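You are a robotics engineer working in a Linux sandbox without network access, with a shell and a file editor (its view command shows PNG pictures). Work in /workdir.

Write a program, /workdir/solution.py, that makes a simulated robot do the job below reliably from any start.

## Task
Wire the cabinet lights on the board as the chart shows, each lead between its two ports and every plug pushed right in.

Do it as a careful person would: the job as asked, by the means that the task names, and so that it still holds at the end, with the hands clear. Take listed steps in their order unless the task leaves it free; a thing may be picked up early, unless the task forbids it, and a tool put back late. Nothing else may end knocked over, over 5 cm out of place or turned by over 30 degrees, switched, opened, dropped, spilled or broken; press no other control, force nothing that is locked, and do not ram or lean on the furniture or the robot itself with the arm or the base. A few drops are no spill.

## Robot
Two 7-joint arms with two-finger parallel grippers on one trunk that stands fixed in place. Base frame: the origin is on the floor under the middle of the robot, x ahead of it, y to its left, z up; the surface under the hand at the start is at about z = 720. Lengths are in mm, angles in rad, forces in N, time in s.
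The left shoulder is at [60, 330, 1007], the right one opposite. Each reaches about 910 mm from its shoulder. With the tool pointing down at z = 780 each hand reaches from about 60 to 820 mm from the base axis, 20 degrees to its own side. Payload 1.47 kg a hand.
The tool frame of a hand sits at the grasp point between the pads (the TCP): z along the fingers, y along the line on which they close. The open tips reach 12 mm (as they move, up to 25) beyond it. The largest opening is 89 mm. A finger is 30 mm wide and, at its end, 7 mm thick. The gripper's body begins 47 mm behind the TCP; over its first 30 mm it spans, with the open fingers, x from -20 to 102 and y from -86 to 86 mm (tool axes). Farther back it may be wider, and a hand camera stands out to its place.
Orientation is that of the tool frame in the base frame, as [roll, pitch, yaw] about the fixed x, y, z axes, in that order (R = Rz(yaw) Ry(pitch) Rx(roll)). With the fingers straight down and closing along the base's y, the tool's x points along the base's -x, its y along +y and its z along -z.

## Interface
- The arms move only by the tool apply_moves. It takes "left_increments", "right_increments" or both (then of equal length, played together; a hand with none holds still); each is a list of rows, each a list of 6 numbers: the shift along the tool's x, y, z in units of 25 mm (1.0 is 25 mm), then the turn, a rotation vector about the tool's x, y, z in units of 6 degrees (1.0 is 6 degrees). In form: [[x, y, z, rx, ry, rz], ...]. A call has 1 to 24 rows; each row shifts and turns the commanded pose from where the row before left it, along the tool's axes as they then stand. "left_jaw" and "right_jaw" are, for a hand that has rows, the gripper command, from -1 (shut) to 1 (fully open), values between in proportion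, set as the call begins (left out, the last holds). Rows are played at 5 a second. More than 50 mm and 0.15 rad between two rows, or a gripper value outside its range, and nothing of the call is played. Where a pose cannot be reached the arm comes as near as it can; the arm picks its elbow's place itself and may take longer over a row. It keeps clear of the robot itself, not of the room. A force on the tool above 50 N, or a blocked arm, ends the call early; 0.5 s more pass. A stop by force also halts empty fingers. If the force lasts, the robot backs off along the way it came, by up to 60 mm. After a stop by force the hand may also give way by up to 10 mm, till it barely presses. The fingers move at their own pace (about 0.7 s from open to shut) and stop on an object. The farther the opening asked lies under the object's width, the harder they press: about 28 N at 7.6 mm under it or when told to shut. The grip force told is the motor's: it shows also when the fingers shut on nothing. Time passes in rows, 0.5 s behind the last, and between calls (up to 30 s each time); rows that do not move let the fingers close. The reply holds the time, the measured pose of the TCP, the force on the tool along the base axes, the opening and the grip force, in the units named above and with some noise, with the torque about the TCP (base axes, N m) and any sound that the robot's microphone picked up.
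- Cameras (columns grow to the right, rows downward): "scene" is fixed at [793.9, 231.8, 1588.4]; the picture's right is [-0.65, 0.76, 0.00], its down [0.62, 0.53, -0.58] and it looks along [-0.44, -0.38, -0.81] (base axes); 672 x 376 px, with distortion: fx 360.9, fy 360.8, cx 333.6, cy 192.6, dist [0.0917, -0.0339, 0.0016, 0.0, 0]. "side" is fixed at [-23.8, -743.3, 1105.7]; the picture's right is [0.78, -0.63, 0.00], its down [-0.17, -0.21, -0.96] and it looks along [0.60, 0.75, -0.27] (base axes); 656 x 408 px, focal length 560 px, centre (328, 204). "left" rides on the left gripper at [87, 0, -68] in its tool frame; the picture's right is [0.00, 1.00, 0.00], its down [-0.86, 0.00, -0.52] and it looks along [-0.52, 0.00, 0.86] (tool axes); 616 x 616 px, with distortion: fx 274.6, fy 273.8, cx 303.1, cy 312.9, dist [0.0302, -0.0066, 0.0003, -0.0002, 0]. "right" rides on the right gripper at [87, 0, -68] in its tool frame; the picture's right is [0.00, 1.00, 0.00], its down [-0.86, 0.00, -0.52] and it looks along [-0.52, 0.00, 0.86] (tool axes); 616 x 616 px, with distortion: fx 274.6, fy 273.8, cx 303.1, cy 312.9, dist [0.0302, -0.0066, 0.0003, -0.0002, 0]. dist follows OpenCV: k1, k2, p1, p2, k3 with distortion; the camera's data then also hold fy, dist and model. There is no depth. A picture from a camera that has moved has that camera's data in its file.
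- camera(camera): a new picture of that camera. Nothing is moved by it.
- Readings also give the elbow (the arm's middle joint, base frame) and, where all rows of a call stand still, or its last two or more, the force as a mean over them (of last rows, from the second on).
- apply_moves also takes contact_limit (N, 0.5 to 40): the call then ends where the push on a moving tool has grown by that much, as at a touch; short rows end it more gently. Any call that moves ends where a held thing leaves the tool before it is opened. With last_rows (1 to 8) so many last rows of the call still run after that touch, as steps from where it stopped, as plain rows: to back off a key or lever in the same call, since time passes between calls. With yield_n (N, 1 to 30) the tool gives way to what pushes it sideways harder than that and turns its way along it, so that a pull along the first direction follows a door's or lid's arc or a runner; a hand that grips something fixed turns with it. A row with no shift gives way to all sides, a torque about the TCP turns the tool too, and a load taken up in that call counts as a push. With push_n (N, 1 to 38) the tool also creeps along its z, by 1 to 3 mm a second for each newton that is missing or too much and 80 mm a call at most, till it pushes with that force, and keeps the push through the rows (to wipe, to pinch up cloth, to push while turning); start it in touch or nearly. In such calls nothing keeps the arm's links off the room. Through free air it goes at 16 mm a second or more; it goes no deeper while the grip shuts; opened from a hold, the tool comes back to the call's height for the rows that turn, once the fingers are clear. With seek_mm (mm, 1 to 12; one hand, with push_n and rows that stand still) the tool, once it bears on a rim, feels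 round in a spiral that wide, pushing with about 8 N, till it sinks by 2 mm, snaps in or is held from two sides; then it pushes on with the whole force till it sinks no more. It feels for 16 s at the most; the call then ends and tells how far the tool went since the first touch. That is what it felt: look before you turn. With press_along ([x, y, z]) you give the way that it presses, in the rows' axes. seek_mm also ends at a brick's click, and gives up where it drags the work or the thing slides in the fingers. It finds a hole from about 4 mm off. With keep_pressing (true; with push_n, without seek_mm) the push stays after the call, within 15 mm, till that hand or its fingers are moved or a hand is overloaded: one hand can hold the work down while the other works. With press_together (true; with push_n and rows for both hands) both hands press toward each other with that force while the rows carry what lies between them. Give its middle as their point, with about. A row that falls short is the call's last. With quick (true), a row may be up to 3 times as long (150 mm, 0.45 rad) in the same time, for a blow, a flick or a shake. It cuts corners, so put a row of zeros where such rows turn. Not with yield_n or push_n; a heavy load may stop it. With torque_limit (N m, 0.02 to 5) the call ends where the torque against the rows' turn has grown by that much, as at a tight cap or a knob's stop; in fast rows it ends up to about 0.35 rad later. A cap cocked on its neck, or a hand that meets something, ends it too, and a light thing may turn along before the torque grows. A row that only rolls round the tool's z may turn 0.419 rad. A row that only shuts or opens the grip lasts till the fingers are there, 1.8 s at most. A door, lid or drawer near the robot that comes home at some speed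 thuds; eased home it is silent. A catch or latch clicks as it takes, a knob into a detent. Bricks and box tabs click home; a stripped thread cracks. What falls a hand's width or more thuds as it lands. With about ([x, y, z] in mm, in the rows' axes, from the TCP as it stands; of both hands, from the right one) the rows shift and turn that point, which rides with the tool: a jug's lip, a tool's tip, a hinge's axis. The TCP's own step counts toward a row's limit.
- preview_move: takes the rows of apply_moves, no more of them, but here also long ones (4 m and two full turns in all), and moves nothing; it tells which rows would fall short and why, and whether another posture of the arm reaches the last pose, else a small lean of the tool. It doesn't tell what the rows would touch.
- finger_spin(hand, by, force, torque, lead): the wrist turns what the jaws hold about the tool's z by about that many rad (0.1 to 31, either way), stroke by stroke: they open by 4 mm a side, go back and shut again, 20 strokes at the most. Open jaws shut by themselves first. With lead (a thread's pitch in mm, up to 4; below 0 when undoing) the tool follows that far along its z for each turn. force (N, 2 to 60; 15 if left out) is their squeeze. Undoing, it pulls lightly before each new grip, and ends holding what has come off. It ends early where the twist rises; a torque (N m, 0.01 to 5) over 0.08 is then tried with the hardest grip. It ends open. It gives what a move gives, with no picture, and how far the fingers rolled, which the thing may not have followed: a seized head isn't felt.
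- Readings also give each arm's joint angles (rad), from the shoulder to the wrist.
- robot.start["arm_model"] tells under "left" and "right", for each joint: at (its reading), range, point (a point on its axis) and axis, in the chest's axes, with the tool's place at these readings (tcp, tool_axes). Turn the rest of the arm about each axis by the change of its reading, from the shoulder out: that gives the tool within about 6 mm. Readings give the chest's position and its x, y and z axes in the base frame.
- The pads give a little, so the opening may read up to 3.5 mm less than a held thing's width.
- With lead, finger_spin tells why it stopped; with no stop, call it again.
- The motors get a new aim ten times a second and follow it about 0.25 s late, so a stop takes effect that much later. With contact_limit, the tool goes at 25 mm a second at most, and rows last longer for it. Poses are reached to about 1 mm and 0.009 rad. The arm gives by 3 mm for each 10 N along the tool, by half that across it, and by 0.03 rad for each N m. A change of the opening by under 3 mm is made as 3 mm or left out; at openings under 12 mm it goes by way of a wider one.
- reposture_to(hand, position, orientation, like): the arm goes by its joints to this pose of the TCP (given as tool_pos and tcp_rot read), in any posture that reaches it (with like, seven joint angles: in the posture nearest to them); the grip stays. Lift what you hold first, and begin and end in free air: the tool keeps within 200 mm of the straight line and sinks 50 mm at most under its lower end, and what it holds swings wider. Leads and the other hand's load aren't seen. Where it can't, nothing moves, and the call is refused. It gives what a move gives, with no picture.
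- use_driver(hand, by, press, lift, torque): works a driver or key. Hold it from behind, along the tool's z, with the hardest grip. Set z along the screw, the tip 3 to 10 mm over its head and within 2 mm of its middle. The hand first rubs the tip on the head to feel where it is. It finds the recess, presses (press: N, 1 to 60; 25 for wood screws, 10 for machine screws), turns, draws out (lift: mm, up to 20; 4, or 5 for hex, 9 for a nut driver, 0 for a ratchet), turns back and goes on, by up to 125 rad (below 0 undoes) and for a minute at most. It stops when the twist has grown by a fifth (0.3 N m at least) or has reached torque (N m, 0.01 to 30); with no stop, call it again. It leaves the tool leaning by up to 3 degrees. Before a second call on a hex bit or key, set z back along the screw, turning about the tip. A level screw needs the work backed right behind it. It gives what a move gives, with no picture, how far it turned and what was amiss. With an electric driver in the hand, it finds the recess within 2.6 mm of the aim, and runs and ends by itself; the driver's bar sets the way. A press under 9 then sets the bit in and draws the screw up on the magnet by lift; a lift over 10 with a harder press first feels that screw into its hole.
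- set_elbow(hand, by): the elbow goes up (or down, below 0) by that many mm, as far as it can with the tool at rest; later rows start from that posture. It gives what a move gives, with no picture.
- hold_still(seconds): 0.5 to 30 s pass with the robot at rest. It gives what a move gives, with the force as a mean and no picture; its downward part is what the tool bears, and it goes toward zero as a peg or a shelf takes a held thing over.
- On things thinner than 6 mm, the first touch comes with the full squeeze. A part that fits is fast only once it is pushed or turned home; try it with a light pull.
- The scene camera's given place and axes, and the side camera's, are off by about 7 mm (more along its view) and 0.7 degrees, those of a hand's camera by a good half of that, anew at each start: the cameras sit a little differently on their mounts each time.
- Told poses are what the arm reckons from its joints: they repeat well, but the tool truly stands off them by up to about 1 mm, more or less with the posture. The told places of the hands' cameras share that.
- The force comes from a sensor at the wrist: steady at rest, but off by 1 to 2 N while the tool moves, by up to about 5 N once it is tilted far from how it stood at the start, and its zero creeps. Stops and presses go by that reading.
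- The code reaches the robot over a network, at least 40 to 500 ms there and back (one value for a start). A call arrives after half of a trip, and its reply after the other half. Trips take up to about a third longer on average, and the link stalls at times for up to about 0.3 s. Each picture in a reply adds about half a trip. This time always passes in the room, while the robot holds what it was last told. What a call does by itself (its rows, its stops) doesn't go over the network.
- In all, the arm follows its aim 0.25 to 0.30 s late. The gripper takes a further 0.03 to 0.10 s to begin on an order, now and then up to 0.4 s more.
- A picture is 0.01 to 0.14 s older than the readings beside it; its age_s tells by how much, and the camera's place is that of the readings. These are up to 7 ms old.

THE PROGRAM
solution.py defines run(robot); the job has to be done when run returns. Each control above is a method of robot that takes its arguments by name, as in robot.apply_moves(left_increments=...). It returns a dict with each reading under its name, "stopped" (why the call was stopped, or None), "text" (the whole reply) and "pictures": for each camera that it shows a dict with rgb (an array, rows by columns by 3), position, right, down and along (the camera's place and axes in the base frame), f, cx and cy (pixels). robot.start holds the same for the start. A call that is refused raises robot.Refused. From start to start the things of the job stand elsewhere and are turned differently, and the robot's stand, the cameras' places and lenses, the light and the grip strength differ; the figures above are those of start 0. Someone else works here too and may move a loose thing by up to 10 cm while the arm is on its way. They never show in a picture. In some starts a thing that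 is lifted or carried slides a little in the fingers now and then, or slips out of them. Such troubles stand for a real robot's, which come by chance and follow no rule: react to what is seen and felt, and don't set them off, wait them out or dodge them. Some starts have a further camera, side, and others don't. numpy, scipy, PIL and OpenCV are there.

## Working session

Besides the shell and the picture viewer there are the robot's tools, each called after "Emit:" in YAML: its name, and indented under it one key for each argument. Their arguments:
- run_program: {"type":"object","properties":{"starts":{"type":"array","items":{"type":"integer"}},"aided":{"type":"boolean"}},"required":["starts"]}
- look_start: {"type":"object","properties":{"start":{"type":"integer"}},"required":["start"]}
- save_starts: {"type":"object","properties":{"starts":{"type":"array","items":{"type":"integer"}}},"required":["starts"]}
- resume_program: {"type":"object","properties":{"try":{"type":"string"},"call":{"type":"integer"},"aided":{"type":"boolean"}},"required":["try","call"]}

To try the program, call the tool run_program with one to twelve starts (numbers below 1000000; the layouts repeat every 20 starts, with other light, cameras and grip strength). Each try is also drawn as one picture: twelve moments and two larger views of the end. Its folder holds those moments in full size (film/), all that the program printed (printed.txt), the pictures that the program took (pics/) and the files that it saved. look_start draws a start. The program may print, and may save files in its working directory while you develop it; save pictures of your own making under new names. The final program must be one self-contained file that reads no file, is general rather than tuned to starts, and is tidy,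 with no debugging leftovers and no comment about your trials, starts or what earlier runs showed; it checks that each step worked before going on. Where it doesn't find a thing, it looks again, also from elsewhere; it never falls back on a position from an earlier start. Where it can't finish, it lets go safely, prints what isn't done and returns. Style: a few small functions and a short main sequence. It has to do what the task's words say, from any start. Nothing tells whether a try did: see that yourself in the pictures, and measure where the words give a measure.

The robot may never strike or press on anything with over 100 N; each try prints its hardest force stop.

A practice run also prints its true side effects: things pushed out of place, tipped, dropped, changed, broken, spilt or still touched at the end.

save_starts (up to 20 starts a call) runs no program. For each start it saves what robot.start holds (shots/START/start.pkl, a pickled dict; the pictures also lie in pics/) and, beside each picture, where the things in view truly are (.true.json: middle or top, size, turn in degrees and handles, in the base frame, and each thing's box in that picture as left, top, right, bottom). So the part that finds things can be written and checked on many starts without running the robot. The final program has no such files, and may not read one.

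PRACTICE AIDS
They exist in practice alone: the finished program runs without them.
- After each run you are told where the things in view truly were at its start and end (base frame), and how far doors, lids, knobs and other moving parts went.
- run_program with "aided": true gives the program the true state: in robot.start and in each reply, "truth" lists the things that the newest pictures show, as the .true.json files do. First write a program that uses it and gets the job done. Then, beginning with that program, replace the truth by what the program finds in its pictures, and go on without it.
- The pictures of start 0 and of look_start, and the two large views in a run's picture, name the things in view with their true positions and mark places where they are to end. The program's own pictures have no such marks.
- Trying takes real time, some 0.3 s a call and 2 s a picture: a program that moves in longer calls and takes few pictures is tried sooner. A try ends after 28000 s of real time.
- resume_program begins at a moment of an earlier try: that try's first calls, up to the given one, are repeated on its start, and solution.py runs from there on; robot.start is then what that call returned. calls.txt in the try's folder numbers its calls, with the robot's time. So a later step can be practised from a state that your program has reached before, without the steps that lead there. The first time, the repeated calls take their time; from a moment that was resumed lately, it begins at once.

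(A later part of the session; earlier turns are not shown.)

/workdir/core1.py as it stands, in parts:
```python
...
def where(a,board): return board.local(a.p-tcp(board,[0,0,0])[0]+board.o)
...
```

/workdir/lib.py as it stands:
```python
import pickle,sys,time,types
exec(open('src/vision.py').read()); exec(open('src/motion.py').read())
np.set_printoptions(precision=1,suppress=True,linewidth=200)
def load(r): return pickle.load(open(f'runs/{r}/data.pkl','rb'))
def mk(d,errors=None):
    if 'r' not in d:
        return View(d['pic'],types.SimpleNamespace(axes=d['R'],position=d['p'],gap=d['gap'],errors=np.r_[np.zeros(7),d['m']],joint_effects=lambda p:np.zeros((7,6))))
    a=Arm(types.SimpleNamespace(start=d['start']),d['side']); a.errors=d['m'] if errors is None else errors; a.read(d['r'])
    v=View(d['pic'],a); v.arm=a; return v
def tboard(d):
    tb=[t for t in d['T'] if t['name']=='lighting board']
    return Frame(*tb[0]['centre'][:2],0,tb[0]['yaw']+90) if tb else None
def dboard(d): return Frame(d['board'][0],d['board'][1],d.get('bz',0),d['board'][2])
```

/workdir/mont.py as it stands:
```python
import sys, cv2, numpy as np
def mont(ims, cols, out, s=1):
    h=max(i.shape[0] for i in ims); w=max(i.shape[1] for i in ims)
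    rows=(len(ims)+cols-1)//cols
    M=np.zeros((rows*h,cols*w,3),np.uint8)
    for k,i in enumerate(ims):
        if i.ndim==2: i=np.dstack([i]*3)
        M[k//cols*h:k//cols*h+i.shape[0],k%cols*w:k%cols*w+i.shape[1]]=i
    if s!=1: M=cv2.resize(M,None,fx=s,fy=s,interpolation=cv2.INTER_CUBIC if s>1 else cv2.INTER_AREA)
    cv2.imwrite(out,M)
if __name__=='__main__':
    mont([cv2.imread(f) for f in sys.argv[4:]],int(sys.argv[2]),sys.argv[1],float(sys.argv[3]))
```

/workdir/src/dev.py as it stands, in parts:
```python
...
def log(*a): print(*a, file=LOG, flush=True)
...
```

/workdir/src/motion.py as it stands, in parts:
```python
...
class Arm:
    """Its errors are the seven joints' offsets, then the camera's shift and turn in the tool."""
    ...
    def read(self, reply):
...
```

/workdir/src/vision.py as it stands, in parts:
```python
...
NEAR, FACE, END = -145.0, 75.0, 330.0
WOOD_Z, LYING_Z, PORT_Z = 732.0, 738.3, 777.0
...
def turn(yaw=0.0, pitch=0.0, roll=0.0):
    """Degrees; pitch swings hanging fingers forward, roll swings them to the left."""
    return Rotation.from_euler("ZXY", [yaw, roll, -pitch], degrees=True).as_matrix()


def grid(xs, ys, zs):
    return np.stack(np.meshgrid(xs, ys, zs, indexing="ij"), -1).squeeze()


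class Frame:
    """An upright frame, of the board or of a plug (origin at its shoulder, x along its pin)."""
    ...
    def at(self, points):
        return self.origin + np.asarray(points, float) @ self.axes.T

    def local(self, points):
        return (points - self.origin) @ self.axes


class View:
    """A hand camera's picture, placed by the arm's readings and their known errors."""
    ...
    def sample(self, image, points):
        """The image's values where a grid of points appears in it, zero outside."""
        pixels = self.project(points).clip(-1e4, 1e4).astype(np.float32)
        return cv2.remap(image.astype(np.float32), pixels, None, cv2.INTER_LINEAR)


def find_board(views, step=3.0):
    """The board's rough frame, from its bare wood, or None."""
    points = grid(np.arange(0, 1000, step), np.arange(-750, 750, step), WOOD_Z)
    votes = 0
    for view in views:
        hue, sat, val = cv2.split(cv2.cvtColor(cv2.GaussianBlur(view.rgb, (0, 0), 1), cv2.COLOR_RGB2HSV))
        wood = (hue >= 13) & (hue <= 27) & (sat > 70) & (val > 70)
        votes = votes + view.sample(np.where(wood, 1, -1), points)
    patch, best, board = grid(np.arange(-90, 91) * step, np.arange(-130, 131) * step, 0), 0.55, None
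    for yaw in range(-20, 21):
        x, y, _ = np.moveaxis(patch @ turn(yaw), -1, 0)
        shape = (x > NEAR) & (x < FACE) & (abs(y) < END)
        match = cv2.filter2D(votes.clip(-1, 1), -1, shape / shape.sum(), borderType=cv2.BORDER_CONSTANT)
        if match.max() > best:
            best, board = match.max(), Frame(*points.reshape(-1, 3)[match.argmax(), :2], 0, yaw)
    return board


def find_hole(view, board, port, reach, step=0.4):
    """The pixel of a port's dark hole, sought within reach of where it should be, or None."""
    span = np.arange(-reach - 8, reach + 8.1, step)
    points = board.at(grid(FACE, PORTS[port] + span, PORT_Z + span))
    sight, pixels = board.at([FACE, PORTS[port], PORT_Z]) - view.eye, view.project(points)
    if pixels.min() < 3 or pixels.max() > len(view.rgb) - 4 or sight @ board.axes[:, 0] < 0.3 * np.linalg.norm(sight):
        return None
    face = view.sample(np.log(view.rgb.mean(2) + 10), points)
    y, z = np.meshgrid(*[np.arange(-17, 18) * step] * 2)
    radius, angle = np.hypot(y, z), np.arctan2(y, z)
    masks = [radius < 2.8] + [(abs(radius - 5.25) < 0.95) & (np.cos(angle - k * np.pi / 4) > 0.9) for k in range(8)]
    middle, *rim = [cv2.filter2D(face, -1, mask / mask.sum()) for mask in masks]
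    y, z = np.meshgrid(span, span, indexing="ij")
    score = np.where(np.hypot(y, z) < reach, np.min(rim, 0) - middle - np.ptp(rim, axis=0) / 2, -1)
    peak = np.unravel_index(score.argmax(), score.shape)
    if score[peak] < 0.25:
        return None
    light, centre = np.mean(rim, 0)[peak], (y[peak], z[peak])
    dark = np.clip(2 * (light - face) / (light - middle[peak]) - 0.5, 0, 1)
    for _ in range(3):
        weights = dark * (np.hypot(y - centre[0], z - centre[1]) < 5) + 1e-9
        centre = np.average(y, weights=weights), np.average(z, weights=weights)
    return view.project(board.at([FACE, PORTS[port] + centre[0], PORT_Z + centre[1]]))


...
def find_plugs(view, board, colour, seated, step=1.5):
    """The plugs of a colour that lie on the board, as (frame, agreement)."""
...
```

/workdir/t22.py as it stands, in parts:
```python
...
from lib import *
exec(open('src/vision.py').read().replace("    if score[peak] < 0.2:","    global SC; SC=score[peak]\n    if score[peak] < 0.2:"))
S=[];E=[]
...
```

```bash
cd /workdir && cat > st.py <<'E'
from lib import *
import glob,json
def starts():
    """(name, views, true board frame)"""
    out=[]
    for p in sorted(glob.glob('shots/*/start.pkl')):
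        st=pickle.load(open(p,'rb')); rob=types.SimpleNamespace(start=st); d=p[:-9]
        views=[View(st['pictures'][s],Arm(rob,s)) for s in('left','right')]
        T=sum([(lambda j:j if isinstance(j,list) else j.get('things',[]))(json.load(open(f))) for f in glob.glob(d+'pics/*.true.json')],[])
        out.append((d,views,T))
    for r in sorted(glob.glob('runs/01[23]_*')+['runs/018_start221']):
        D=load(r[5:]); out.append((r,[mk(d) for d in D[:2]],D[0]['T']+D[1]['T']))
    res=[]
    for n,views,T in out:
        red=sorted([t['centre'] for t in T if t['name']=='red plug'],key=lambda c:-c[1])[0]; blue=sorted([t['centre'] for t in T if t['name']=='blue plug'],key=lambda c:c[1])[0]
        red,blue=np.array(red),np.array(blue); yaw=np.degrees(np.arctan2(*((red-blue)[:2]*[-1,1])))
        res.append((n,views,Frame(*((red+blue)/2-turn(yaw)@[27.5,0,0])[:2],0,yaw)))
    return res
if __name__=='__main__':
    A=[]
    for n,views,b in starts():
        for v in views:
            w=v.sample(v.rgb,b.at(grid(np.arange(-135,60,4),np.arange(-320,320,4),WOOD_Z))).reshape(-1,3); w=np.median(w[w.sum(1)>0],0)
            t=v.sample(v.rgb,b.at(grid(np.arange(-135,60,4),np.r_[-350:-338,338:350],720))).reshape(-1,3); t=np.median(t[t.sum(1)>0],0)
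            g=np.median(v.rgb[530:600,200:420].reshape(-1,3),0); h=cv2.cvtColor(np.uint8([[w]]),cv2.COLOR_RGB2HSV)[0,0]
            L=lambda c:np.log(c[[0,2]]/c[1])
            A.append([*h,*L(w),*(L(w)-L(g)),*(L(w)-L(t)),np.log(w[1]/t[1])])
    np.set_printoptions(precision=2); print(len(A),'h s v | wood r,b | -body | -table, light'); print(np.percentile(A,[0,3,50,97,100],axis=0))
E
python st.py
```

```text
118 h s v | wood r,b | -body | -table, light
[[ 12.   100.   164.     0.15  -0.49  -0.03  -0.37   0.12  -0.38  -0.18]
 [ 16.   103.02 171.55   0.17  -0.47  -0.01  -0.36   0.13  -0.37  -0.07]
 [ 17.   117.   201.     0.22  -0.39   0.14  -0.31   0.19  -0.31   0.06]
 [ 18.   133.49 239.98   0.28  -0.33   0.2   -0.2    0.21  -0.16   0.78]
 [ 19.   158.   254.     0.47  -0.31   0.25  -0.17   0.22  -0.12   1.06]]
```

Emit:
save_starts:
  starts: [320,321,322,323,324,325,326,327,328,329,330,331,332,333,334,335,336,337,338,339]

```text
shots/320: start.pkl, pics/000_scene.true.json, pics/000_right.true.json, pics/000_left.true.json, pics/000_side.true.json
shots/321: start.pkl, pics/000_scene.true.json, pics/000_right.true.json, pics/000_left.true.json, pics/000_side.true.json
shots/322: start.pkl, pics/000_scene.true.json, pics/000_right.true.json, pics/000_left.true.json, pics/000_side.true.json
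shots/323: start.pkl, pics/000_scene.true.json, pics/000_right.true.json, pics/000_left.true.json, pics/000_side.true.json
shots/324: start.pkl, pics/000_scene.true.json, pics/000_right.true.json, pics/000_left.true.json, pics/000_side.true.json
shots/325: start.pkl, pics/000_scene.true.json, pics/000_right.true.json, pics/000_left.true.json, pics/000_side.true.json
shots/326: start.pkl, pics/000_scene.true.json, pics/000_right.true.json, pics/000_left.true.json, pics/000_side.true.json
shots/327: start.pkl, pics/000_scene.true.json, pics/000_right.true.json, pics/000_left.true.json, pics/000_side.true.json
shots/328: start.pkl, pics/000_scene.true.json, pics/000_right.true.json, pics/000_left.true.json, pics/000_side.true.json
shots/329: start.pkl, pics/000_scene.true.json, pics/000_right.true.json, pics/000_left.true.json, pics/000_side.true.json
shots/330: start.pkl, pics/000_scene.true.json, pics/000_right.true.json, pics/000_left.true.json, pics/000_side.true.json
shots/331: start.pkl, pics/000_scene.true.json, pics/000_right.true.json, pics/000_left.true.json, pics/000_side.true.json
shots/332: start.pkl, pics/000_scene.true.json, pics/000_right.true.json, pics/000_left.true.json, pics/000_side.true.json
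shots/333: start.pkl, pics/000_scene.true.json, pics/000_right.true.json, pics/000_left.true.json, pics/000_side.true.json
shots/334: start.pkl, pics/000_scene.true.json, pics/000_right.true.json, pics/000_left.true.json, pics/000_side.true.json
shots/335: start.pkl, pics/000_scene.true.json, pics/000_right.true.json, pics/000_left.true.json, pics/000_side.true.json
shots/336: start.pkl, pics/000_scene.true.json, pics/000_right.true.json, pics/000_left.true.json, pics/000_side.true.json
shots/337: start.pkl, pics/000_scene.true.json, pics/000_right.true.json, pics/000_left.true.json, pics/000_side.true.json
shots/338: start.pkl, pics/000_scene.true.json, pics/000_right.true.json, pics/000_left.true.json, pics/000_side.true.json
shots/339: start.pkl, pics/000_scene.true.json, pics/000_right.true.json, pics/000_left.true.json, pics/000_side.true.json
```

Emit:
save_starts:
  starts: [340,341,342,343,344,345,346,347,348,349,350,351,352,353,354,355,356,357,358,359]

```text
shots/340: start.pkl, pics/000_scene.true.json, pics/000_right.true.json, pics/000_left.true.json, pics/000_side.true.json
shots/341: start.pkl, pics/000_scene.true.json, pics/000_right.true.json, pics/000_left.true.json, pics/000_side.true.json
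shots/342: start.pkl, pics/000_scene.true.json, pics/000_right.true.json, pics/000_left.true.json, pics/000_side.true.json
shots/343: start.pkl, pics/000_scene.true.json, pics/000_right.true.json, pics/000_left.true.json, pics/000_side.true.json
shots/344: start.pkl, pics/000_scene.true.json, pics/000_right.true.json, pics/000_left.true.json, pics/000_side.true.json
shots/345: start.pkl, pics/000_scene.true.json, pics/000_right.true.json, pics/000_left.true.json, pics/000_side.true.json
shots/346: start.pkl, pics/000_scene.true.json, pics/000_right.true.json, pics/000_left.true.json, pics/000_side.true.json
shots/347: start.pkl, pics/000_scene.true.json, pics/000_right.true.json, pics/000_left.true.json, pics/000_side.true.json
shots/348: start.pkl, pics/000_scene.true.json, pics/000_right.true.json, pics/000_left.true.json, pics/000_side.true.json
shots/349: start.pkl, pics/000_scene.true.json, pics/000_right.true.json, pics/000_left.true.json, pics/000_side.true.json
shots/350: start.pkl, pics/000_scene.true.json, pics/000_right.true.json, pics/000_left.true.json, pics/000_side.true.json
shots/351: start.pkl, pics/000_scene.true.json, pics/000_right.true.json, pics/000_left.true.json, pics/000_side.true.json
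shots/352: start.pkl, pics/000_scene.true.json, pics/000_right.true.json, pics/000_left.true.json, pics/000_side.true.json
shots/353: start.pkl, pics/000_scene.true.json, pics/000_right.true.json, pics/000_left.true.json, pics/000_side.true.json
shots/354: start.pkl, pics/000_scene.true.json, pics/000_right.true.json, pics/000_left.true.json, pics/000_side.true.json
shots/355: start.pkl, pics/000_scene.true.json, pics/000_right.true.json, pics/000_left.true.json, pics/000_side.true.json
shots/356: start.pkl, pics/000_scene.true.json, pics/000_right.true.json, pics/000_left.true.json, pics/000_side.true.json
shots/357: start.pkl, pics/000_scene.true.json, pics/000_right.true.json, pics/000_left.true.json, pics/000_side.true.json
shots/358: start.pkl, pics/000_scene.true.json, pics/000_right.true.json, pics/000_left.true.json, pics/000_side.true.json
shots/359: start.pkl, pics/000_scene.true.json, pics/000_right.true.json, pics/000_left.true.json, pics/000_side.true.json
```

Emit:
save_starts:
  starts: [360,361,362,363,364,365,366,367,368,369,370,371,372,373,374,375,376,377,378,379]

```text
shots/360: start.pkl, pics/000_scene.true.json, pics/000_right.true.json, pics/000_left.true.json, pics/000_side.true.json
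shots/361: start.pkl, pics/000_scene.true.json, pics/000_right.true.json, pics/000_left.true.json, pics/000_side.true.json
shots/362: start.pkl, pics/000_scene.true.json, pics/000_right.true.json, pics/000_left.true.json, pics/000_side.true.json
shots/363: start.pkl, pics/000_scene.true.json, pics/000_right.true.json, pics/000_left.true.json, pics/000_side.true.json
shots/364: start.pkl, pics/000_scene.true.json, pics/000_right.true.json, pics/000_left.true.json, pics/000_side.true.json
shots/365: start.pkl, pics/000_scene.true.json, pics/000_right.true.json, pics/000_left.true.json, pics/000_side.true.json
shots/366: start.pkl, pics/000_scene.true.json, pics/000_right.true.json, pics/000_left.true.json, pics/000_side.true.json
shots/367: start.pkl, pics/000_scene.true.json, pics/000_right.true.json, pics/000_left.true.json, pics/000_side.true.json
shots/368: start.pkl, pics/000_scene.true.json, pics/000_right.true.json, pics/000_left.true.json, pics/000_side.true.json
shots/369: start.pkl, pics/000_scene.true.json, pics/000_right.true.json, pics/000_left.true.json, pics/000_side.true.json
shots/370: start.pkl, pics/000_scene.true.json, pics/000_right.true.json, pics/000_left.true.json, pics/000_side.true.json
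shots/371: start.pkl, pics/000_scene.true.json, pics/000_right.true.json, pics/000_left.true.json, pics/000_side.true.json
shots/372: start.pkl, pics/000_scene.true.json, pics/000_right.true.json, pics/000_left.true.json, pics/000_side.true.json
shots/373: start.pkl, pics/000_scene.true.json, pics/000_right.true.json, pics/000_left.true.json, pics/000_side.true.json
shots/374: start.pkl, pics/000_scene.true.json, pics/000_right.true.json, pics/000_left.true.json, pics/000_side.true.json
shots/375: start.pkl, pics/000_scene.true.json, pics/000_right.true.json, pics/000_left.true.json, pics/000_side.true.json
shots/376: start.pkl, pics/000_scene.true.json, pics/000_right.true.json, pics/000_left.true.json, pics/000_side.true.json
shots/377: start.pkl, pics/000_scene.true.json, pics/000_right.true.json, pics/000_left.true.json, pics/000_side.true.json
shots/378: start.pkl, pics/000_scene.true.json, pics/000_right.true.json, pics/000_left.true.json, pics/000_side.true.json
shots/379: start.pkl, pics/000_scene.true.json, pics/000_right.true.json, pics/000_left.true.json, pics/000_side.true.json
```

```bash
cd /workdir && python st.py && cat > t28.py <<'E'
from st import *
from mont import mont
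A=[]
for n,views,b in starts():
    for s,v in zip('lr',views):
        w=v.sample(v.rgb,b.at(grid(np.arange(-135,60,4),np.arange(-320,320,4),WOOD_Z))).reshape(-1,3); w=np.median(w[w.sum(1)>0],0)
        g=v.rgb.astype(float).mean(2); body=g[540:600,220:400]; noise=np.std(body-cv2.GaussianBlur(body,(0,0),3))
        gs=cv2.GaussianBlur(g,(0,0),.6); sharp=np.percentile(np.hypot(*np.gradient(gs))[200:480],99.5)/w.mean()
        A.append((n+s,v,np.log(w[0]/w[1]),np.log(w[2]/w[1]),w[1],noise,sharp))
ims=[]
for k,name in zip(range(2,7),('r','b','light','noise','sharp')):
    S=sorted(A,key=lambda a:a[k]); print(name,[(a[0][-5:],round(float(a[k]),2)) for a in S[:3]+S[-3:]])
    ims+=[cv2.resize(a[1].rgb[150:500,:,::-1],None,fx=.6,fy=.6,interpolation=cv2.INTER_AREA) for a in (S[0],S[-1])]
mont(ims,4,'v/a.png')
E
python t28.py
```

```text
238 h s v | wood r,b | -body | -table, light
[[ 12.    92.   157.     0.14  -0.49  -0.25  -0.39  -0.42  -0.38  -0.18]
 [ 16.   101.11 168.11   0.17  -0.46  -0.01  -0.37   0.13  -0.37  -0.06]
 [ 17.   118.   203.     0.22  -0.39   0.13  -0.31   0.19  -0.31   0.05]
 [ 18.   134.   241.     0.28  -0.33   0.21  -0.2    0.21  -0.17   0.76]
 [ 19.   158.   254.     0.47  -0.3    0.25  -0.05   0.22  -0.01   1.06]]
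r [('331/r', 0.14), ('339/r', 0.14), ('367/l', 0.15), ('/14/l', 0.3), ('342/r', 0.31), ('t221r', 0.47)]
b [('t118l', -0.49), ('342/l', -0.49), ('rt44l', -0.48), ('331/r', -0.31), ('/11/r', -0.31), ('375/r', -0.3)]
light [('333/l', 126.49), ('379/r', 128.08), ('325/r', 128.57), ('323/r', 206.51), ('301/r', 215.01), ('324/r', 215.85)]
noise [('s/2/r', 0.6), ('354/r', 0.61), ('315/l', 0.66), ('324/l', 32.78), ('344/l', 36.63), ('304/l', 41.19)]
sharp [('366/r', 0.21), ('t131r', 0.21), ('346/l', 0.22), ('322/l', 0.46), ('337/r', 0.47), ('373/l', 0.51)]
```

View /workdir/v/a.png

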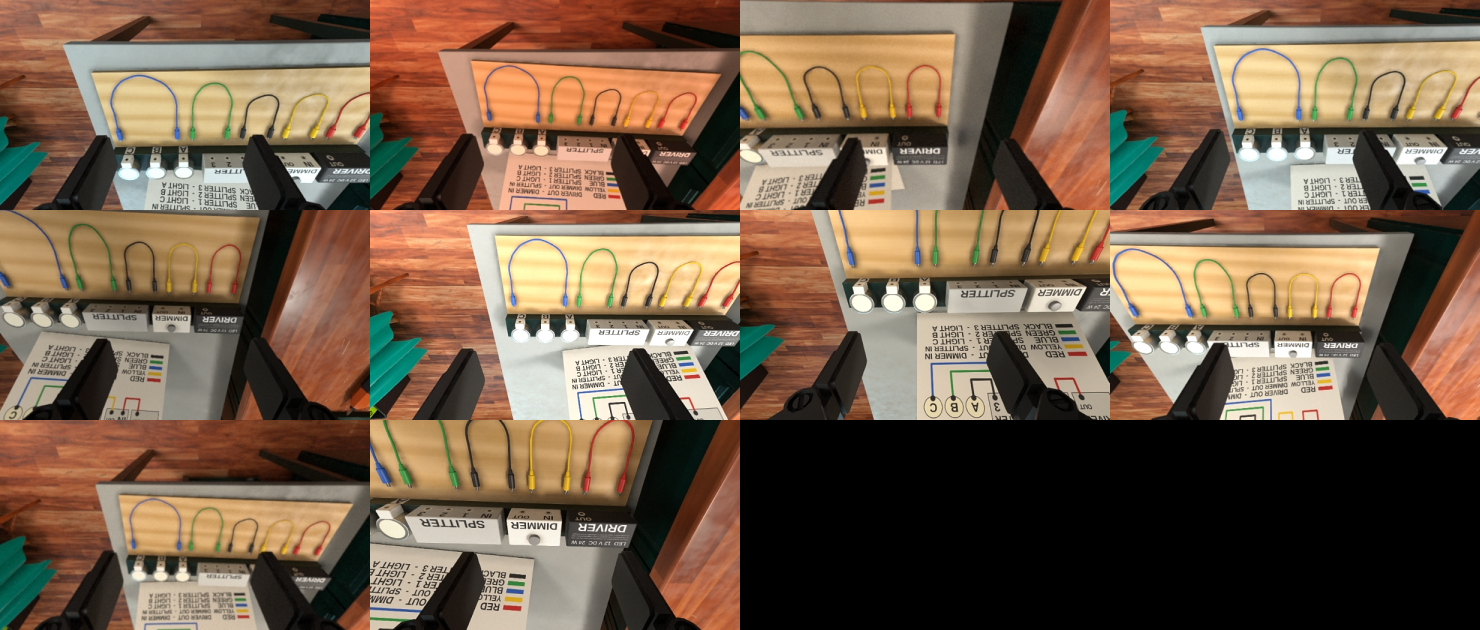

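```bash
cd /workdir && python - <<'E'
v=open('src/vision.py').read()
a=v.index('def find_board'); b=v.index('def find_hole')
v=v[:a]+'''def wood_votes(view, points):
    """1 where points show bare wood, -1 where they don't, under the colour cast that best brings out a board."""
    logs = np.log(cv2.GaussianBlur(view.rgb, (0, 0), 1) + np.float32(1))
    tint, seen = view.sample(logs[..., ::2] - logs[..., 1:2], points), view.sample(np.ones(logs.shape[:2]), points)
    woods = product(np.arange(-0.05, 0.6, 0.07), np.arange(-0.75, -0.1, 0.07))
    votes = (seen * np.where(np.linalg.norm(tint - wood, axis=2) < 0.16, 1, -1) for wood in woods)
    return max(votes, key=lambda vote: np.max(cv2.blur(vote, (165, 55)) - cv2.blur(vote, (195, 85))))


def find_board(views):
    """The board's rough frame, from its bare wood, or None."""
    points = grid(np.arange(0, 1000, 4), np.arange(-750, 750, 4), WOOD_Z)
    votes = sum(wood_votes(view, points) for view in views).clip(-1, 1)
    patch, best, board = grid(np.arange(-270, 273, 4), np.arange(-390, 393, 4), 0) - [2, 2, 0], 0.55, None
    for yaw in range(-20, 21):
        x, y, _ = np.moveaxis(patch @ turn(yaw), -1, 0)
        shape = (x > NEAR) & (x < FACE) & (abs(y) < END)
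        match = cv2.filter2D(votes, -1, shape / shape.sum(), borderType=cv2.BORDER_CONSTANT)
        if match.max() > best:
            best, board = match.max(), Frame(*points.reshape(-1, 3)[match.argmax(), :2], 0, yaw)
    return board


'''+v[b:]
v=v.replace("grid(np.arange(-270, 273, 4), np.arange(-390, 393, 4), 0) - [2, 2, 0], 0.55","grid(np.arange(-272, 273, 4), np.arange(-392, 393, 4), 0), 0.55")
open('src/vision.py','w').write(v)
E
cat > t29.py <<'E'
import os; os.environ['OMP_NUM_THREADS']=os.environ['OPENBLAS_NUM_THREADS']='1'
from st import *
from multiprocessing import Pool
cv2.setNumThreads(1)
S=starts()
for r in ('012_start42','013_start114','013_start131','013_start126','018_start200','018_start210'):
    D=load(r); I=[i for i in range(len(D)-1) if D[i]['tag']==D[i+1]['tag']=='overview' and D[i]['side']=='left' and D[i+1]['side']=='right' and tboard(D[i])]
    S+=[(f'{r}:{i}',[mk(D[i]),mk(D[i+1])],tboard(D[i])) for i in I[::3]]
def one(a):
    k,cast=a; n,views,b=S[k]; rng=np.random.default_rng(k)
    for v in views:
        v.rgb=(v.picture['rgb']*np.exp(rng.uniform(-cast,cast,3)*[1,0,1]-cast/2)).clip(0,255).astype(np.uint8)
    f=find_board(views)
    if f is None: return n,99,99,99,0
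    pts=grid(np.arange(NEAR,FACE,4),np.arange(-END,END,4),WOOD_Z)
    return n,*b.local(f.origin)[:2],f.yaw-b.yaw,0
for cast in(0,.25):
    t0=time.time(); R=Pool(2).map(one,[(k,cast) for k in range(len(S))]); A=np.array([r[1:4] for r in R])
    print(cast,len(R),round(time.time()-t0),'s'); print(np.percentile(A,[0,2,50,98,100],axis=0).T); print([(r[0],np.round(r[1:4]).tolist()) for r in R if max(abs(r[1]),abs(r[2]),abs(r[3])*5.7)>12][:12])
E
timeout 570 python t29.py
```

```text
0 164 70 s
[[ -6.   -5.    3.5  99.  266.1]
 [ -6.8  -6.1   1.2  99.   99. ]
 [ -2.   -1.    0.4  99.   99. ]]
[('shots/2/', [99, 99, 99]), ('shots/302/', [99, 99, 99]), ('shots/322/', [99, 99, 99]), ('shots/342/', [99, 99, 99]), ('shots/346/', [99, 99, 99]), ('shots/362/', [99, 99, 99]), ('shots/365/', [99, 99, 99]), ('runs/012_start42', [99, 99, 99]), ('runs/012_start45', [99, 99, 99]), ('012_start42:31', [99, 99, 99]), ('012_start42:42', [99, 99, 99]), ('012_start42:54', [99, 99, 99])]
0.25 164 69 s
[[ -5.4  -4.9   3.1  99.  384.2]
 [-52.   -7.2   1.3  99.   99. ]
 [ -1.   -1.    0.3  99.   99. ]]
[('shots/2/', [99, 99, 99]), ('shots/302/', [99, 99, 99]), ('shots/346/', [99, 99, 99]), ('runs/012_start45', [99, 99, 99]), ('runs/013_start131', [99, 99, 99]), ('012_start42:31', [99, 99, 99]), ('012_start42:42', [99, 99, 99]), ('012_start42:54', [99, 99, 99]), ('012_start42:66', [99, 99, 99]), ('012_start42:76', [99, 99, 99]), ('013_start114:45', [99, 99, 99]), ('013_start114:57', [99, 99, 99])]
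```

```bash
cd /workdir && cat > t30.py <<'E'
from st import *
from mont import mont
S={n:(v,b) for n,v,b in starts()}
D=load('012_start42'); S['ov']=([mk(D[42]),mk(D[43])],tboard(D[42]))
points = grid(np.arange(0, 1000, 4), np.arange(-750, 750, 4), WOOD_Z); ims=[]
for n in ('shots/302/','shots/346/','ov'):
    for v in S[n][0]:
        ims+=[v.sample(v.rgb[...,::-1],points).astype(np.uint8),(wood_votes(v,points)*120+128).astype(np.uint8)]
mont(ims,4,'v/a.png')
E
python t30.py
```

```text
(no output)
```

View /workdir/v/a.png

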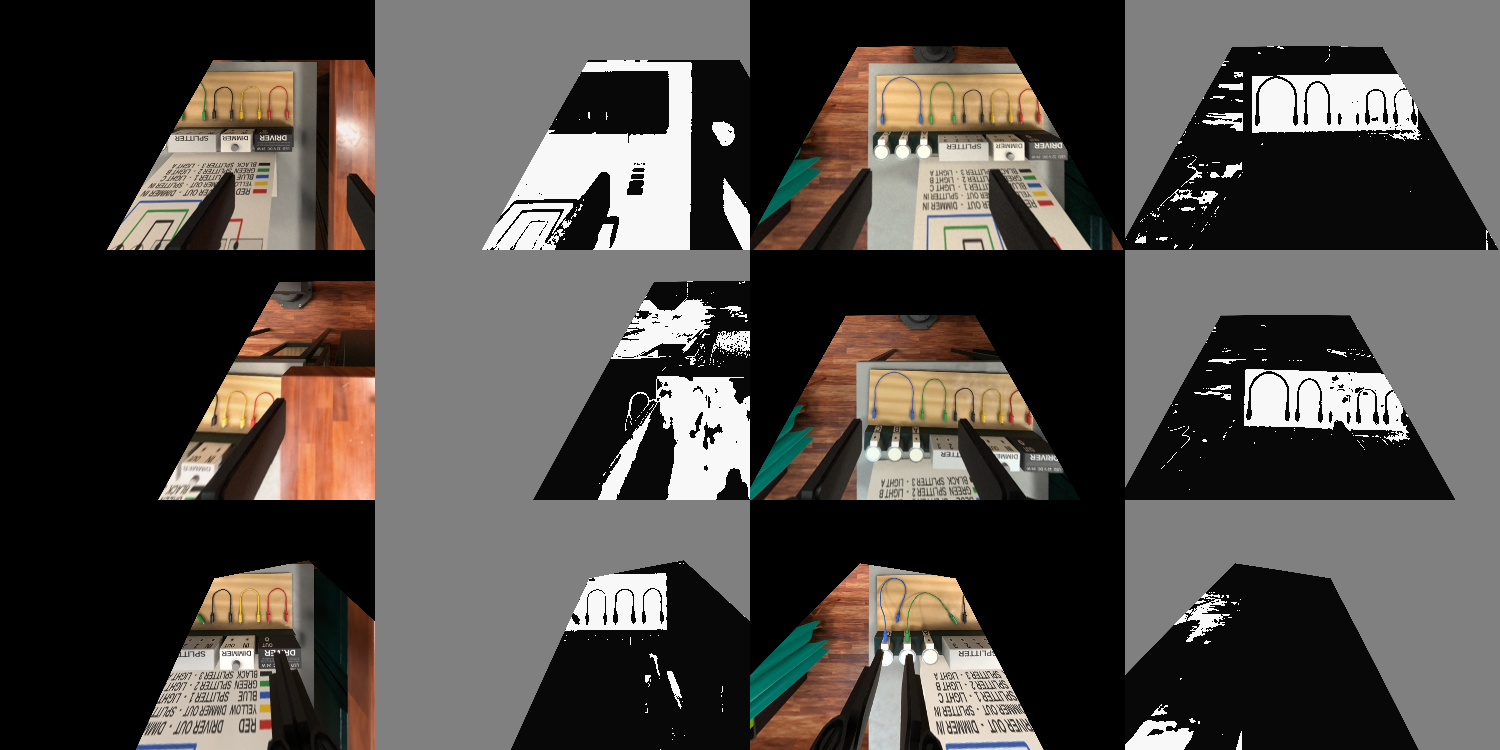

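```bash
cd /workdir && cat > t31.py <<'E'
from lib import *
import glob
np.set_printoptions(precision=2)
D=load('018_start221'); print([np.log(np.median(d['pic']['rgb'][270:340,230:380].reshape(-1,3),0)/100).round(2).tolist() for d in D[1::2]])
for R in sorted(glob.glob('runs/01[238]_*')):
    D=load(R[5:]); out=[]
    for side in('left','right'):
        A=[]
        for d in D[2::3]:
            if d['side']!=side or d['board'][0]==0: continue
            v=mk(d); w=v.sample(v.rgb,dboard(d).at(grid(np.arange(-135,60,6),np.arange(-320,320,6),WOOD_Z))).reshape(-1,3); w=w[w.sum(1)>0]
            if len(w)>100: w=np.median(w,0); A.append(np.log(w[[0,2]]/w[1]))
        if A: out+=[np.min(A,0),np.max(A,0)]
    if out: print(R[14:],np.min(out,0),np.max(out,0),end=' | ')
E
python t31.py
```

```text
[[0.9, 0.43, -0.06], [0.88, 0.41, -0.08], [0.94, 0.51, 0.02], [0.9, 0.43, -0.07]]
21 [ 0.24 -0.5 ] [ 0.31 -0.4 ] | 30 [ 0.21 -0.44] [ 0.28 -0.35] | 42 [ 0.21 -0.44] [ 0.26 -0.33] | 43 [ 0.16 -0.44] [ 0.23 -0.32] | 44 [ 0.23 -0.59] [ 0.33 -0.41] | 45 [ 0.18 -0.48] [ 0.27 -0.33] | 107 [ 0.23 -0.5 ] [ 0.27 -0.4 ] | 108 [ 0.2  -0.55] [ 0.28 -0.39] | 109 [ 0.2  -0.44] [ 0.26 -0.37] | 112 [ 0.23 -0.48] [ 0.29 -0.42] | 113 [ 0.24 -0.49] [ 0.29 -0.39] | 114 [ 0.2  -0.49] [ 0.29 -0.35] | 115 [ 0.2  -0.46] [ 0.24 -0.36] | 117 [ 0.2  -0.51] [ 0.25 -0.39] | 118 [ 0.2  -0.52] [ 0.29 -0.37] | 119 [ 0.17 -0.45] [ 0.24 -0.37] | 126 [ 0.22 -0.52] [ 0.28 -0.38] | 131 [ 0.18 -0.45] [ 0.24 -0.36] | 131 [ 0.2  -0.46] [ 0.24 -0.36] | 200 [ 0.23 -0.51] [ 0.28 -0.38] | 210 [ 0.24 -0.48] [ 0.33 -0.39] | 
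```

```bash
cd /workdir && python - <<'E'
v=open('src/vision.py').read()
a=v.index('def wood_votes'); b=v.index('    patch, best, board =')
v=v[:a]+'''def wood_guesses(view, points):
    """For each of several colour casts, which of the points would show bare wood under it."""
    logs = np.log(cv2.GaussianBlur(view.rgb, (0, 0), 1) + np.float32(1))
    tint = view.sample(logs[..., ::2] - logs[..., 1:2], points)
    woods = product(np.arange(0, 0.55, 0.07), np.arange(-0.7, -0.15, 0.07))
    return [np.float32(np.linalg.norm(tint - wood, axis=2) < 0.16) for wood in woods]


def find_board(views):
    """The board's rough frame, or None. Each view's cast is the one that brings out a patch of the board's size."""
    points, votes = grid(np.arange(0, 1000, 4), np.arange(-750, 750, 4), WOOD_Z), 0
    guesses = [wood_guesses(view, points) for view in views]
    scores = np.array([[(cv2.blur(wood, (165, 55)) - cv2.blur(wood, (185, 75))).ravel() for wood in woods]
                       for woods in guesses])
    for view, woods, cast in zip(views, guesses, scores[..., scores.max(1).sum(0).argmax()].argmax(1)):
        votes = np.clip(votes + 2 * woods[cast] - view.sample(np.ones(view.rgb.shape[:2]), points), -1, 1)
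'''+v[b:]
open('src/vision.py','w').write(v)
E
timeout 570 python t29.py
```

```text
0 164 52 s
[[-5.6 -5.   2.  99.  99. ]
 [-6.8 -5.9 -0.7 99.  99. ]
 [-1.2 -1.   0.  99.  99. ]]
[('013_start131:32', [99, 99, 99]), ('013_start131:43', [99, 99, 99]), ('013_start131:53', [99, 99, 99]), ('013_start131:60', [99, 99, 99]), ('013_start131:68', [99, 99, 99]), ('013_start131:80', [99, 99, 99]), ('013_start131:101', [99, 99, 99]), ('013_start131:111', [99, 99, 99])]
0.25 164 51 s
[[-5.3 -4.9  2.  99.  99. ]
 [-7.3 -6.3 -0.7 99.  99. ]
 [-1.  -1.   0.  99.  99. ]]
[('shots/375/', [99, 99, 99]), ('013_start131:43', [99, 99, 99]), ('013_start131:68', [99, 99, 99]), ('013_start131:101', [99, 99, 99]), ('013_start131:111', [99, 99, 99])]
```

```bash
cd /workdir && cat > t30.py <<'E'
from st import *
from mont import mont
D=load('013_start131'); ims=[]
for i in (32,111):
    views=[mk(D[i]),mk(D[i+1])]; points = grid(np.arange(0, 1000, 4), np.arange(-750, 750, 4), WOOD_Z)
    guesses = [wood_guesses(view, points) for view in views]
    scores = np.array([[(cv2.blur(wood, (165, 55)) - cv2.blur(wood, (185, 75))).ravel() for wood in woods] for woods in guesses])
    k=scores.max(1).sum(0).argmax(); print(points.reshape(-1,3)[k],scores[...,k].max(1),scores[...,k].argmax(1),tboard(D[i]).origin)
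    for v,w,c in zip(views,guesses,scores[...,k].argmax(1)): ims+=[v.sample(v.rgb[...,::-1],points).astype(np.uint8),(w[c]*255).astype(np.uint8)]
mont(ims,4,'v/a.png')
E
python t30.py
```

```text
[996. 170. 732.] [0.2 0.2] [15 23] [646.  93.   0.]
[996.  22. 732.] [0.1 0.2] [ 7 23] [662.  89.   0.]
```

View /workdir/v/a.png

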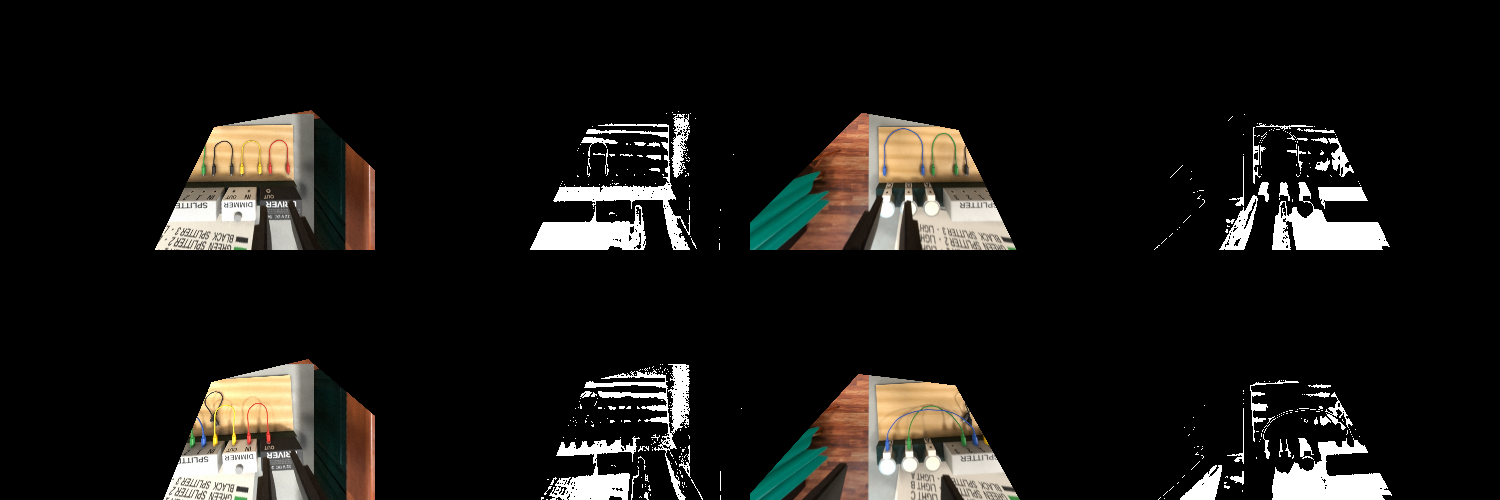

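```bash
cd /workdir && python - <<'E'
v=open('src/vision.py').read()
a=v.index('def wood_guesses'); b=v.index('    patch, best, board =')
v=v[:a]+'''def wood_guesses(view, points):
    """For each of several colour casts, which of the points would show bare wood under it."""
    logs = np.log(cv2.GaussianBlur(view.rgb, (0, 0), 1) + np.float32(1))
    tint = view.sample(logs[..., ::2] - logs[..., 1:2], points)
    woods = product(np.arange(0, 0.55, 0.07), np.arange(-0.7, -0.15, 0.07))
    return [np.float32(np.linalg.norm(tint - wood, axis=2) < 0.16) for wood in woods]


def standing_out(mask):
    """At each point, how much fuller a patch of the board's size is than its surroundings."""
    inner, outer = (ndimage.uniform_filter(mask, size, mode="nearest") for size in ((55, 165), (75, 185)))
    return np.ravel(inner - outer)


def find_board(views):
    """The board's rough frame, or None. Each view's cast is taken as the one that best brings the board out."""
    points, votes = grid(np.arange(0, 1000, 4), np.arange(-750, 750, 4), WOOD_Z), 0
    guesses = [wood_guesses(view, points) for view in views]
    scores = np.array([[standing_out(wood) for wood in woods] for woods in guesses])
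    for view, woods, cast in zip(views, guesses, scores[..., scores.max(1).sum(0).argmax()].argmax(1)):
        votes = np.clip(votes + 2 * woods[cast] - view.sample(np.ones(view.rgb.shape[:2]), points), -1, 1)
'''+v[b:]
open('src/vision.py','w').write(v)
E
sed -i "s/for r in ('012_start42','013_start114','013_start131','013_start126','018_start200','018_start210'):/for r in [x[5:] for x in sorted(glob.glob('runs\/01[238]_*'))]:/" t29.py; timeout 575 python t29.py
```

```text
0 244 94 s
[[-5.6 -4.6  2.   6.  10.3]
 [-6.8 -5.1  0.   5.6  7.4]
 [-1.2 -1.   0.   1.   1.2]]
[]
0.25 244 90 s
[[-5.3 -4.6  2.   7.8 99. ]
 [-7.3 -5.8 -0.   5.7 99. ]
 [-1.  -1.   0.   1.1 99. ]]
[('shots/375/', [99, 99, 99]), ('013_start131:123', [99, 99, 99])]
```

```bash
cd /workdir && cat > t32.py <<'E'
import os; os.environ['OMP_NUM_THREADS']=os.environ['OPENBLAS_NUM_THREADS']='1'
from st import *
from multiprocessing import Pool
cv2.setNumThreads(1)
S=[s for s in starts() if any(k in s[0] for k in('221','/324','/301','/323','/333','/379','/331','/342','/366','/373'))]
Y={'red':(305,235),'yellow':(195,125),'black':(85,15),'green':(-25,-115),'blue':(-155,-305)}
def one(k):
    n,views,b=S[k]; out=[]
    for v in views:
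        b=find_board(views); row=[]
        for c in Y:
            F=[(b.local(f.origin),s) for f,s in find_plugs(v,b,c,[])]
            row.append(c[:3]+' '+'/'.join(str(round(100*max([s for p,s in F if np.hypot(p[0]-42,p[1]-y)<16],default=0))) for y in Y[c]))
        out.append(' '.join(row))
    return n[-5:],out
for n,o in Pool(2).map(one,range(len(S))): print(n,'L',o[0],'| R',o[1])
E=[]
for r in sorted(glob.glob('runs/01[23]_*'))[::2]:
    D=load(r[5:]); I=[i for i in range(len(D)-1) if D[i]['tag']==D[i+1]['tag']=='overview' and D[i]['side']=='left' and D[i+1]['side']=='right']
    for i in I[::2]:
        ends=[[0,-END,0],[0,END,0]]; E.append(abs(find_board([mk(D[i]),mk(D[i+1])]).at(ends)-dboard(D[i]).at(ends)).max())
print(np.percentile(E,[50,90,100]))
E
timeout 575 python t32.py
```

```text
/301/ L red 0/0 yel 0/0 bla 0/0 gre 0/97 blu 97/0 | R red 0/0 yel 0/0 bla 0/0 gre 0/0 blu 0/0
/323/ L red 98/98 yel 98/97 bla 94/96 gre 98/97 blu 96/0 | R red 98/97 yel 98/98 bla 93/95 gre 95/97 blu 90/92
/324/ L red 97/99 yel 98/98 bla 90/92 gre 98/98 blu 97/97 | R red 0/96 yel 97/98 bla 90/94 gre 98/99 blu 97/97
/331/ L red 0/0 yel 0/0 bla 0/0 gre 0/98 blu 97/0 | R red 0/96 yel 96/0 bla 0/0 gre 0/0 blu 0/0
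/333/ L red 98/99 yel 99/98 bla 89/92 gre 98/98 blu 96/0 | R red 0/0 yel 97/98 bla 90/94 gre 98/98 blu 96/97
/342/ L red 97/98 yel 96/96 bla 88/0 gre 0/0 blu 0/0 | R red 95/95 yel 97/96 bla 84/90 gre 98/97 blu 96/95
/366/ L red 0/0 yel 0/0 bla 0/0 gre 0/96 blu 94/96 | R red 98/98 yel 83/0 bla 0/0 gre 0/0 blu 0/0
/373/ L red 98/98 yel 98/98 bla 92/97 gre 98/97 blu 0/0 | R red 0/97 yel 98/98 bla 87/94 gre 97/96 blu 96/96
/379/ L red 98/98 yel 98/98 bla 95/96 gre 98/98 blu 97/97 | R red 0/0 yel 96/98 bla 93/93 gre 95/96 blu 97/97
rt221 L red 0/0 yel 0/0 bla 0/0 gre 0/0 blu 0/0 | R red 98/98 yel 93/0 bla 0/0 gre 0/0 blu 0/0
[3.8 8.2 9.1]
```

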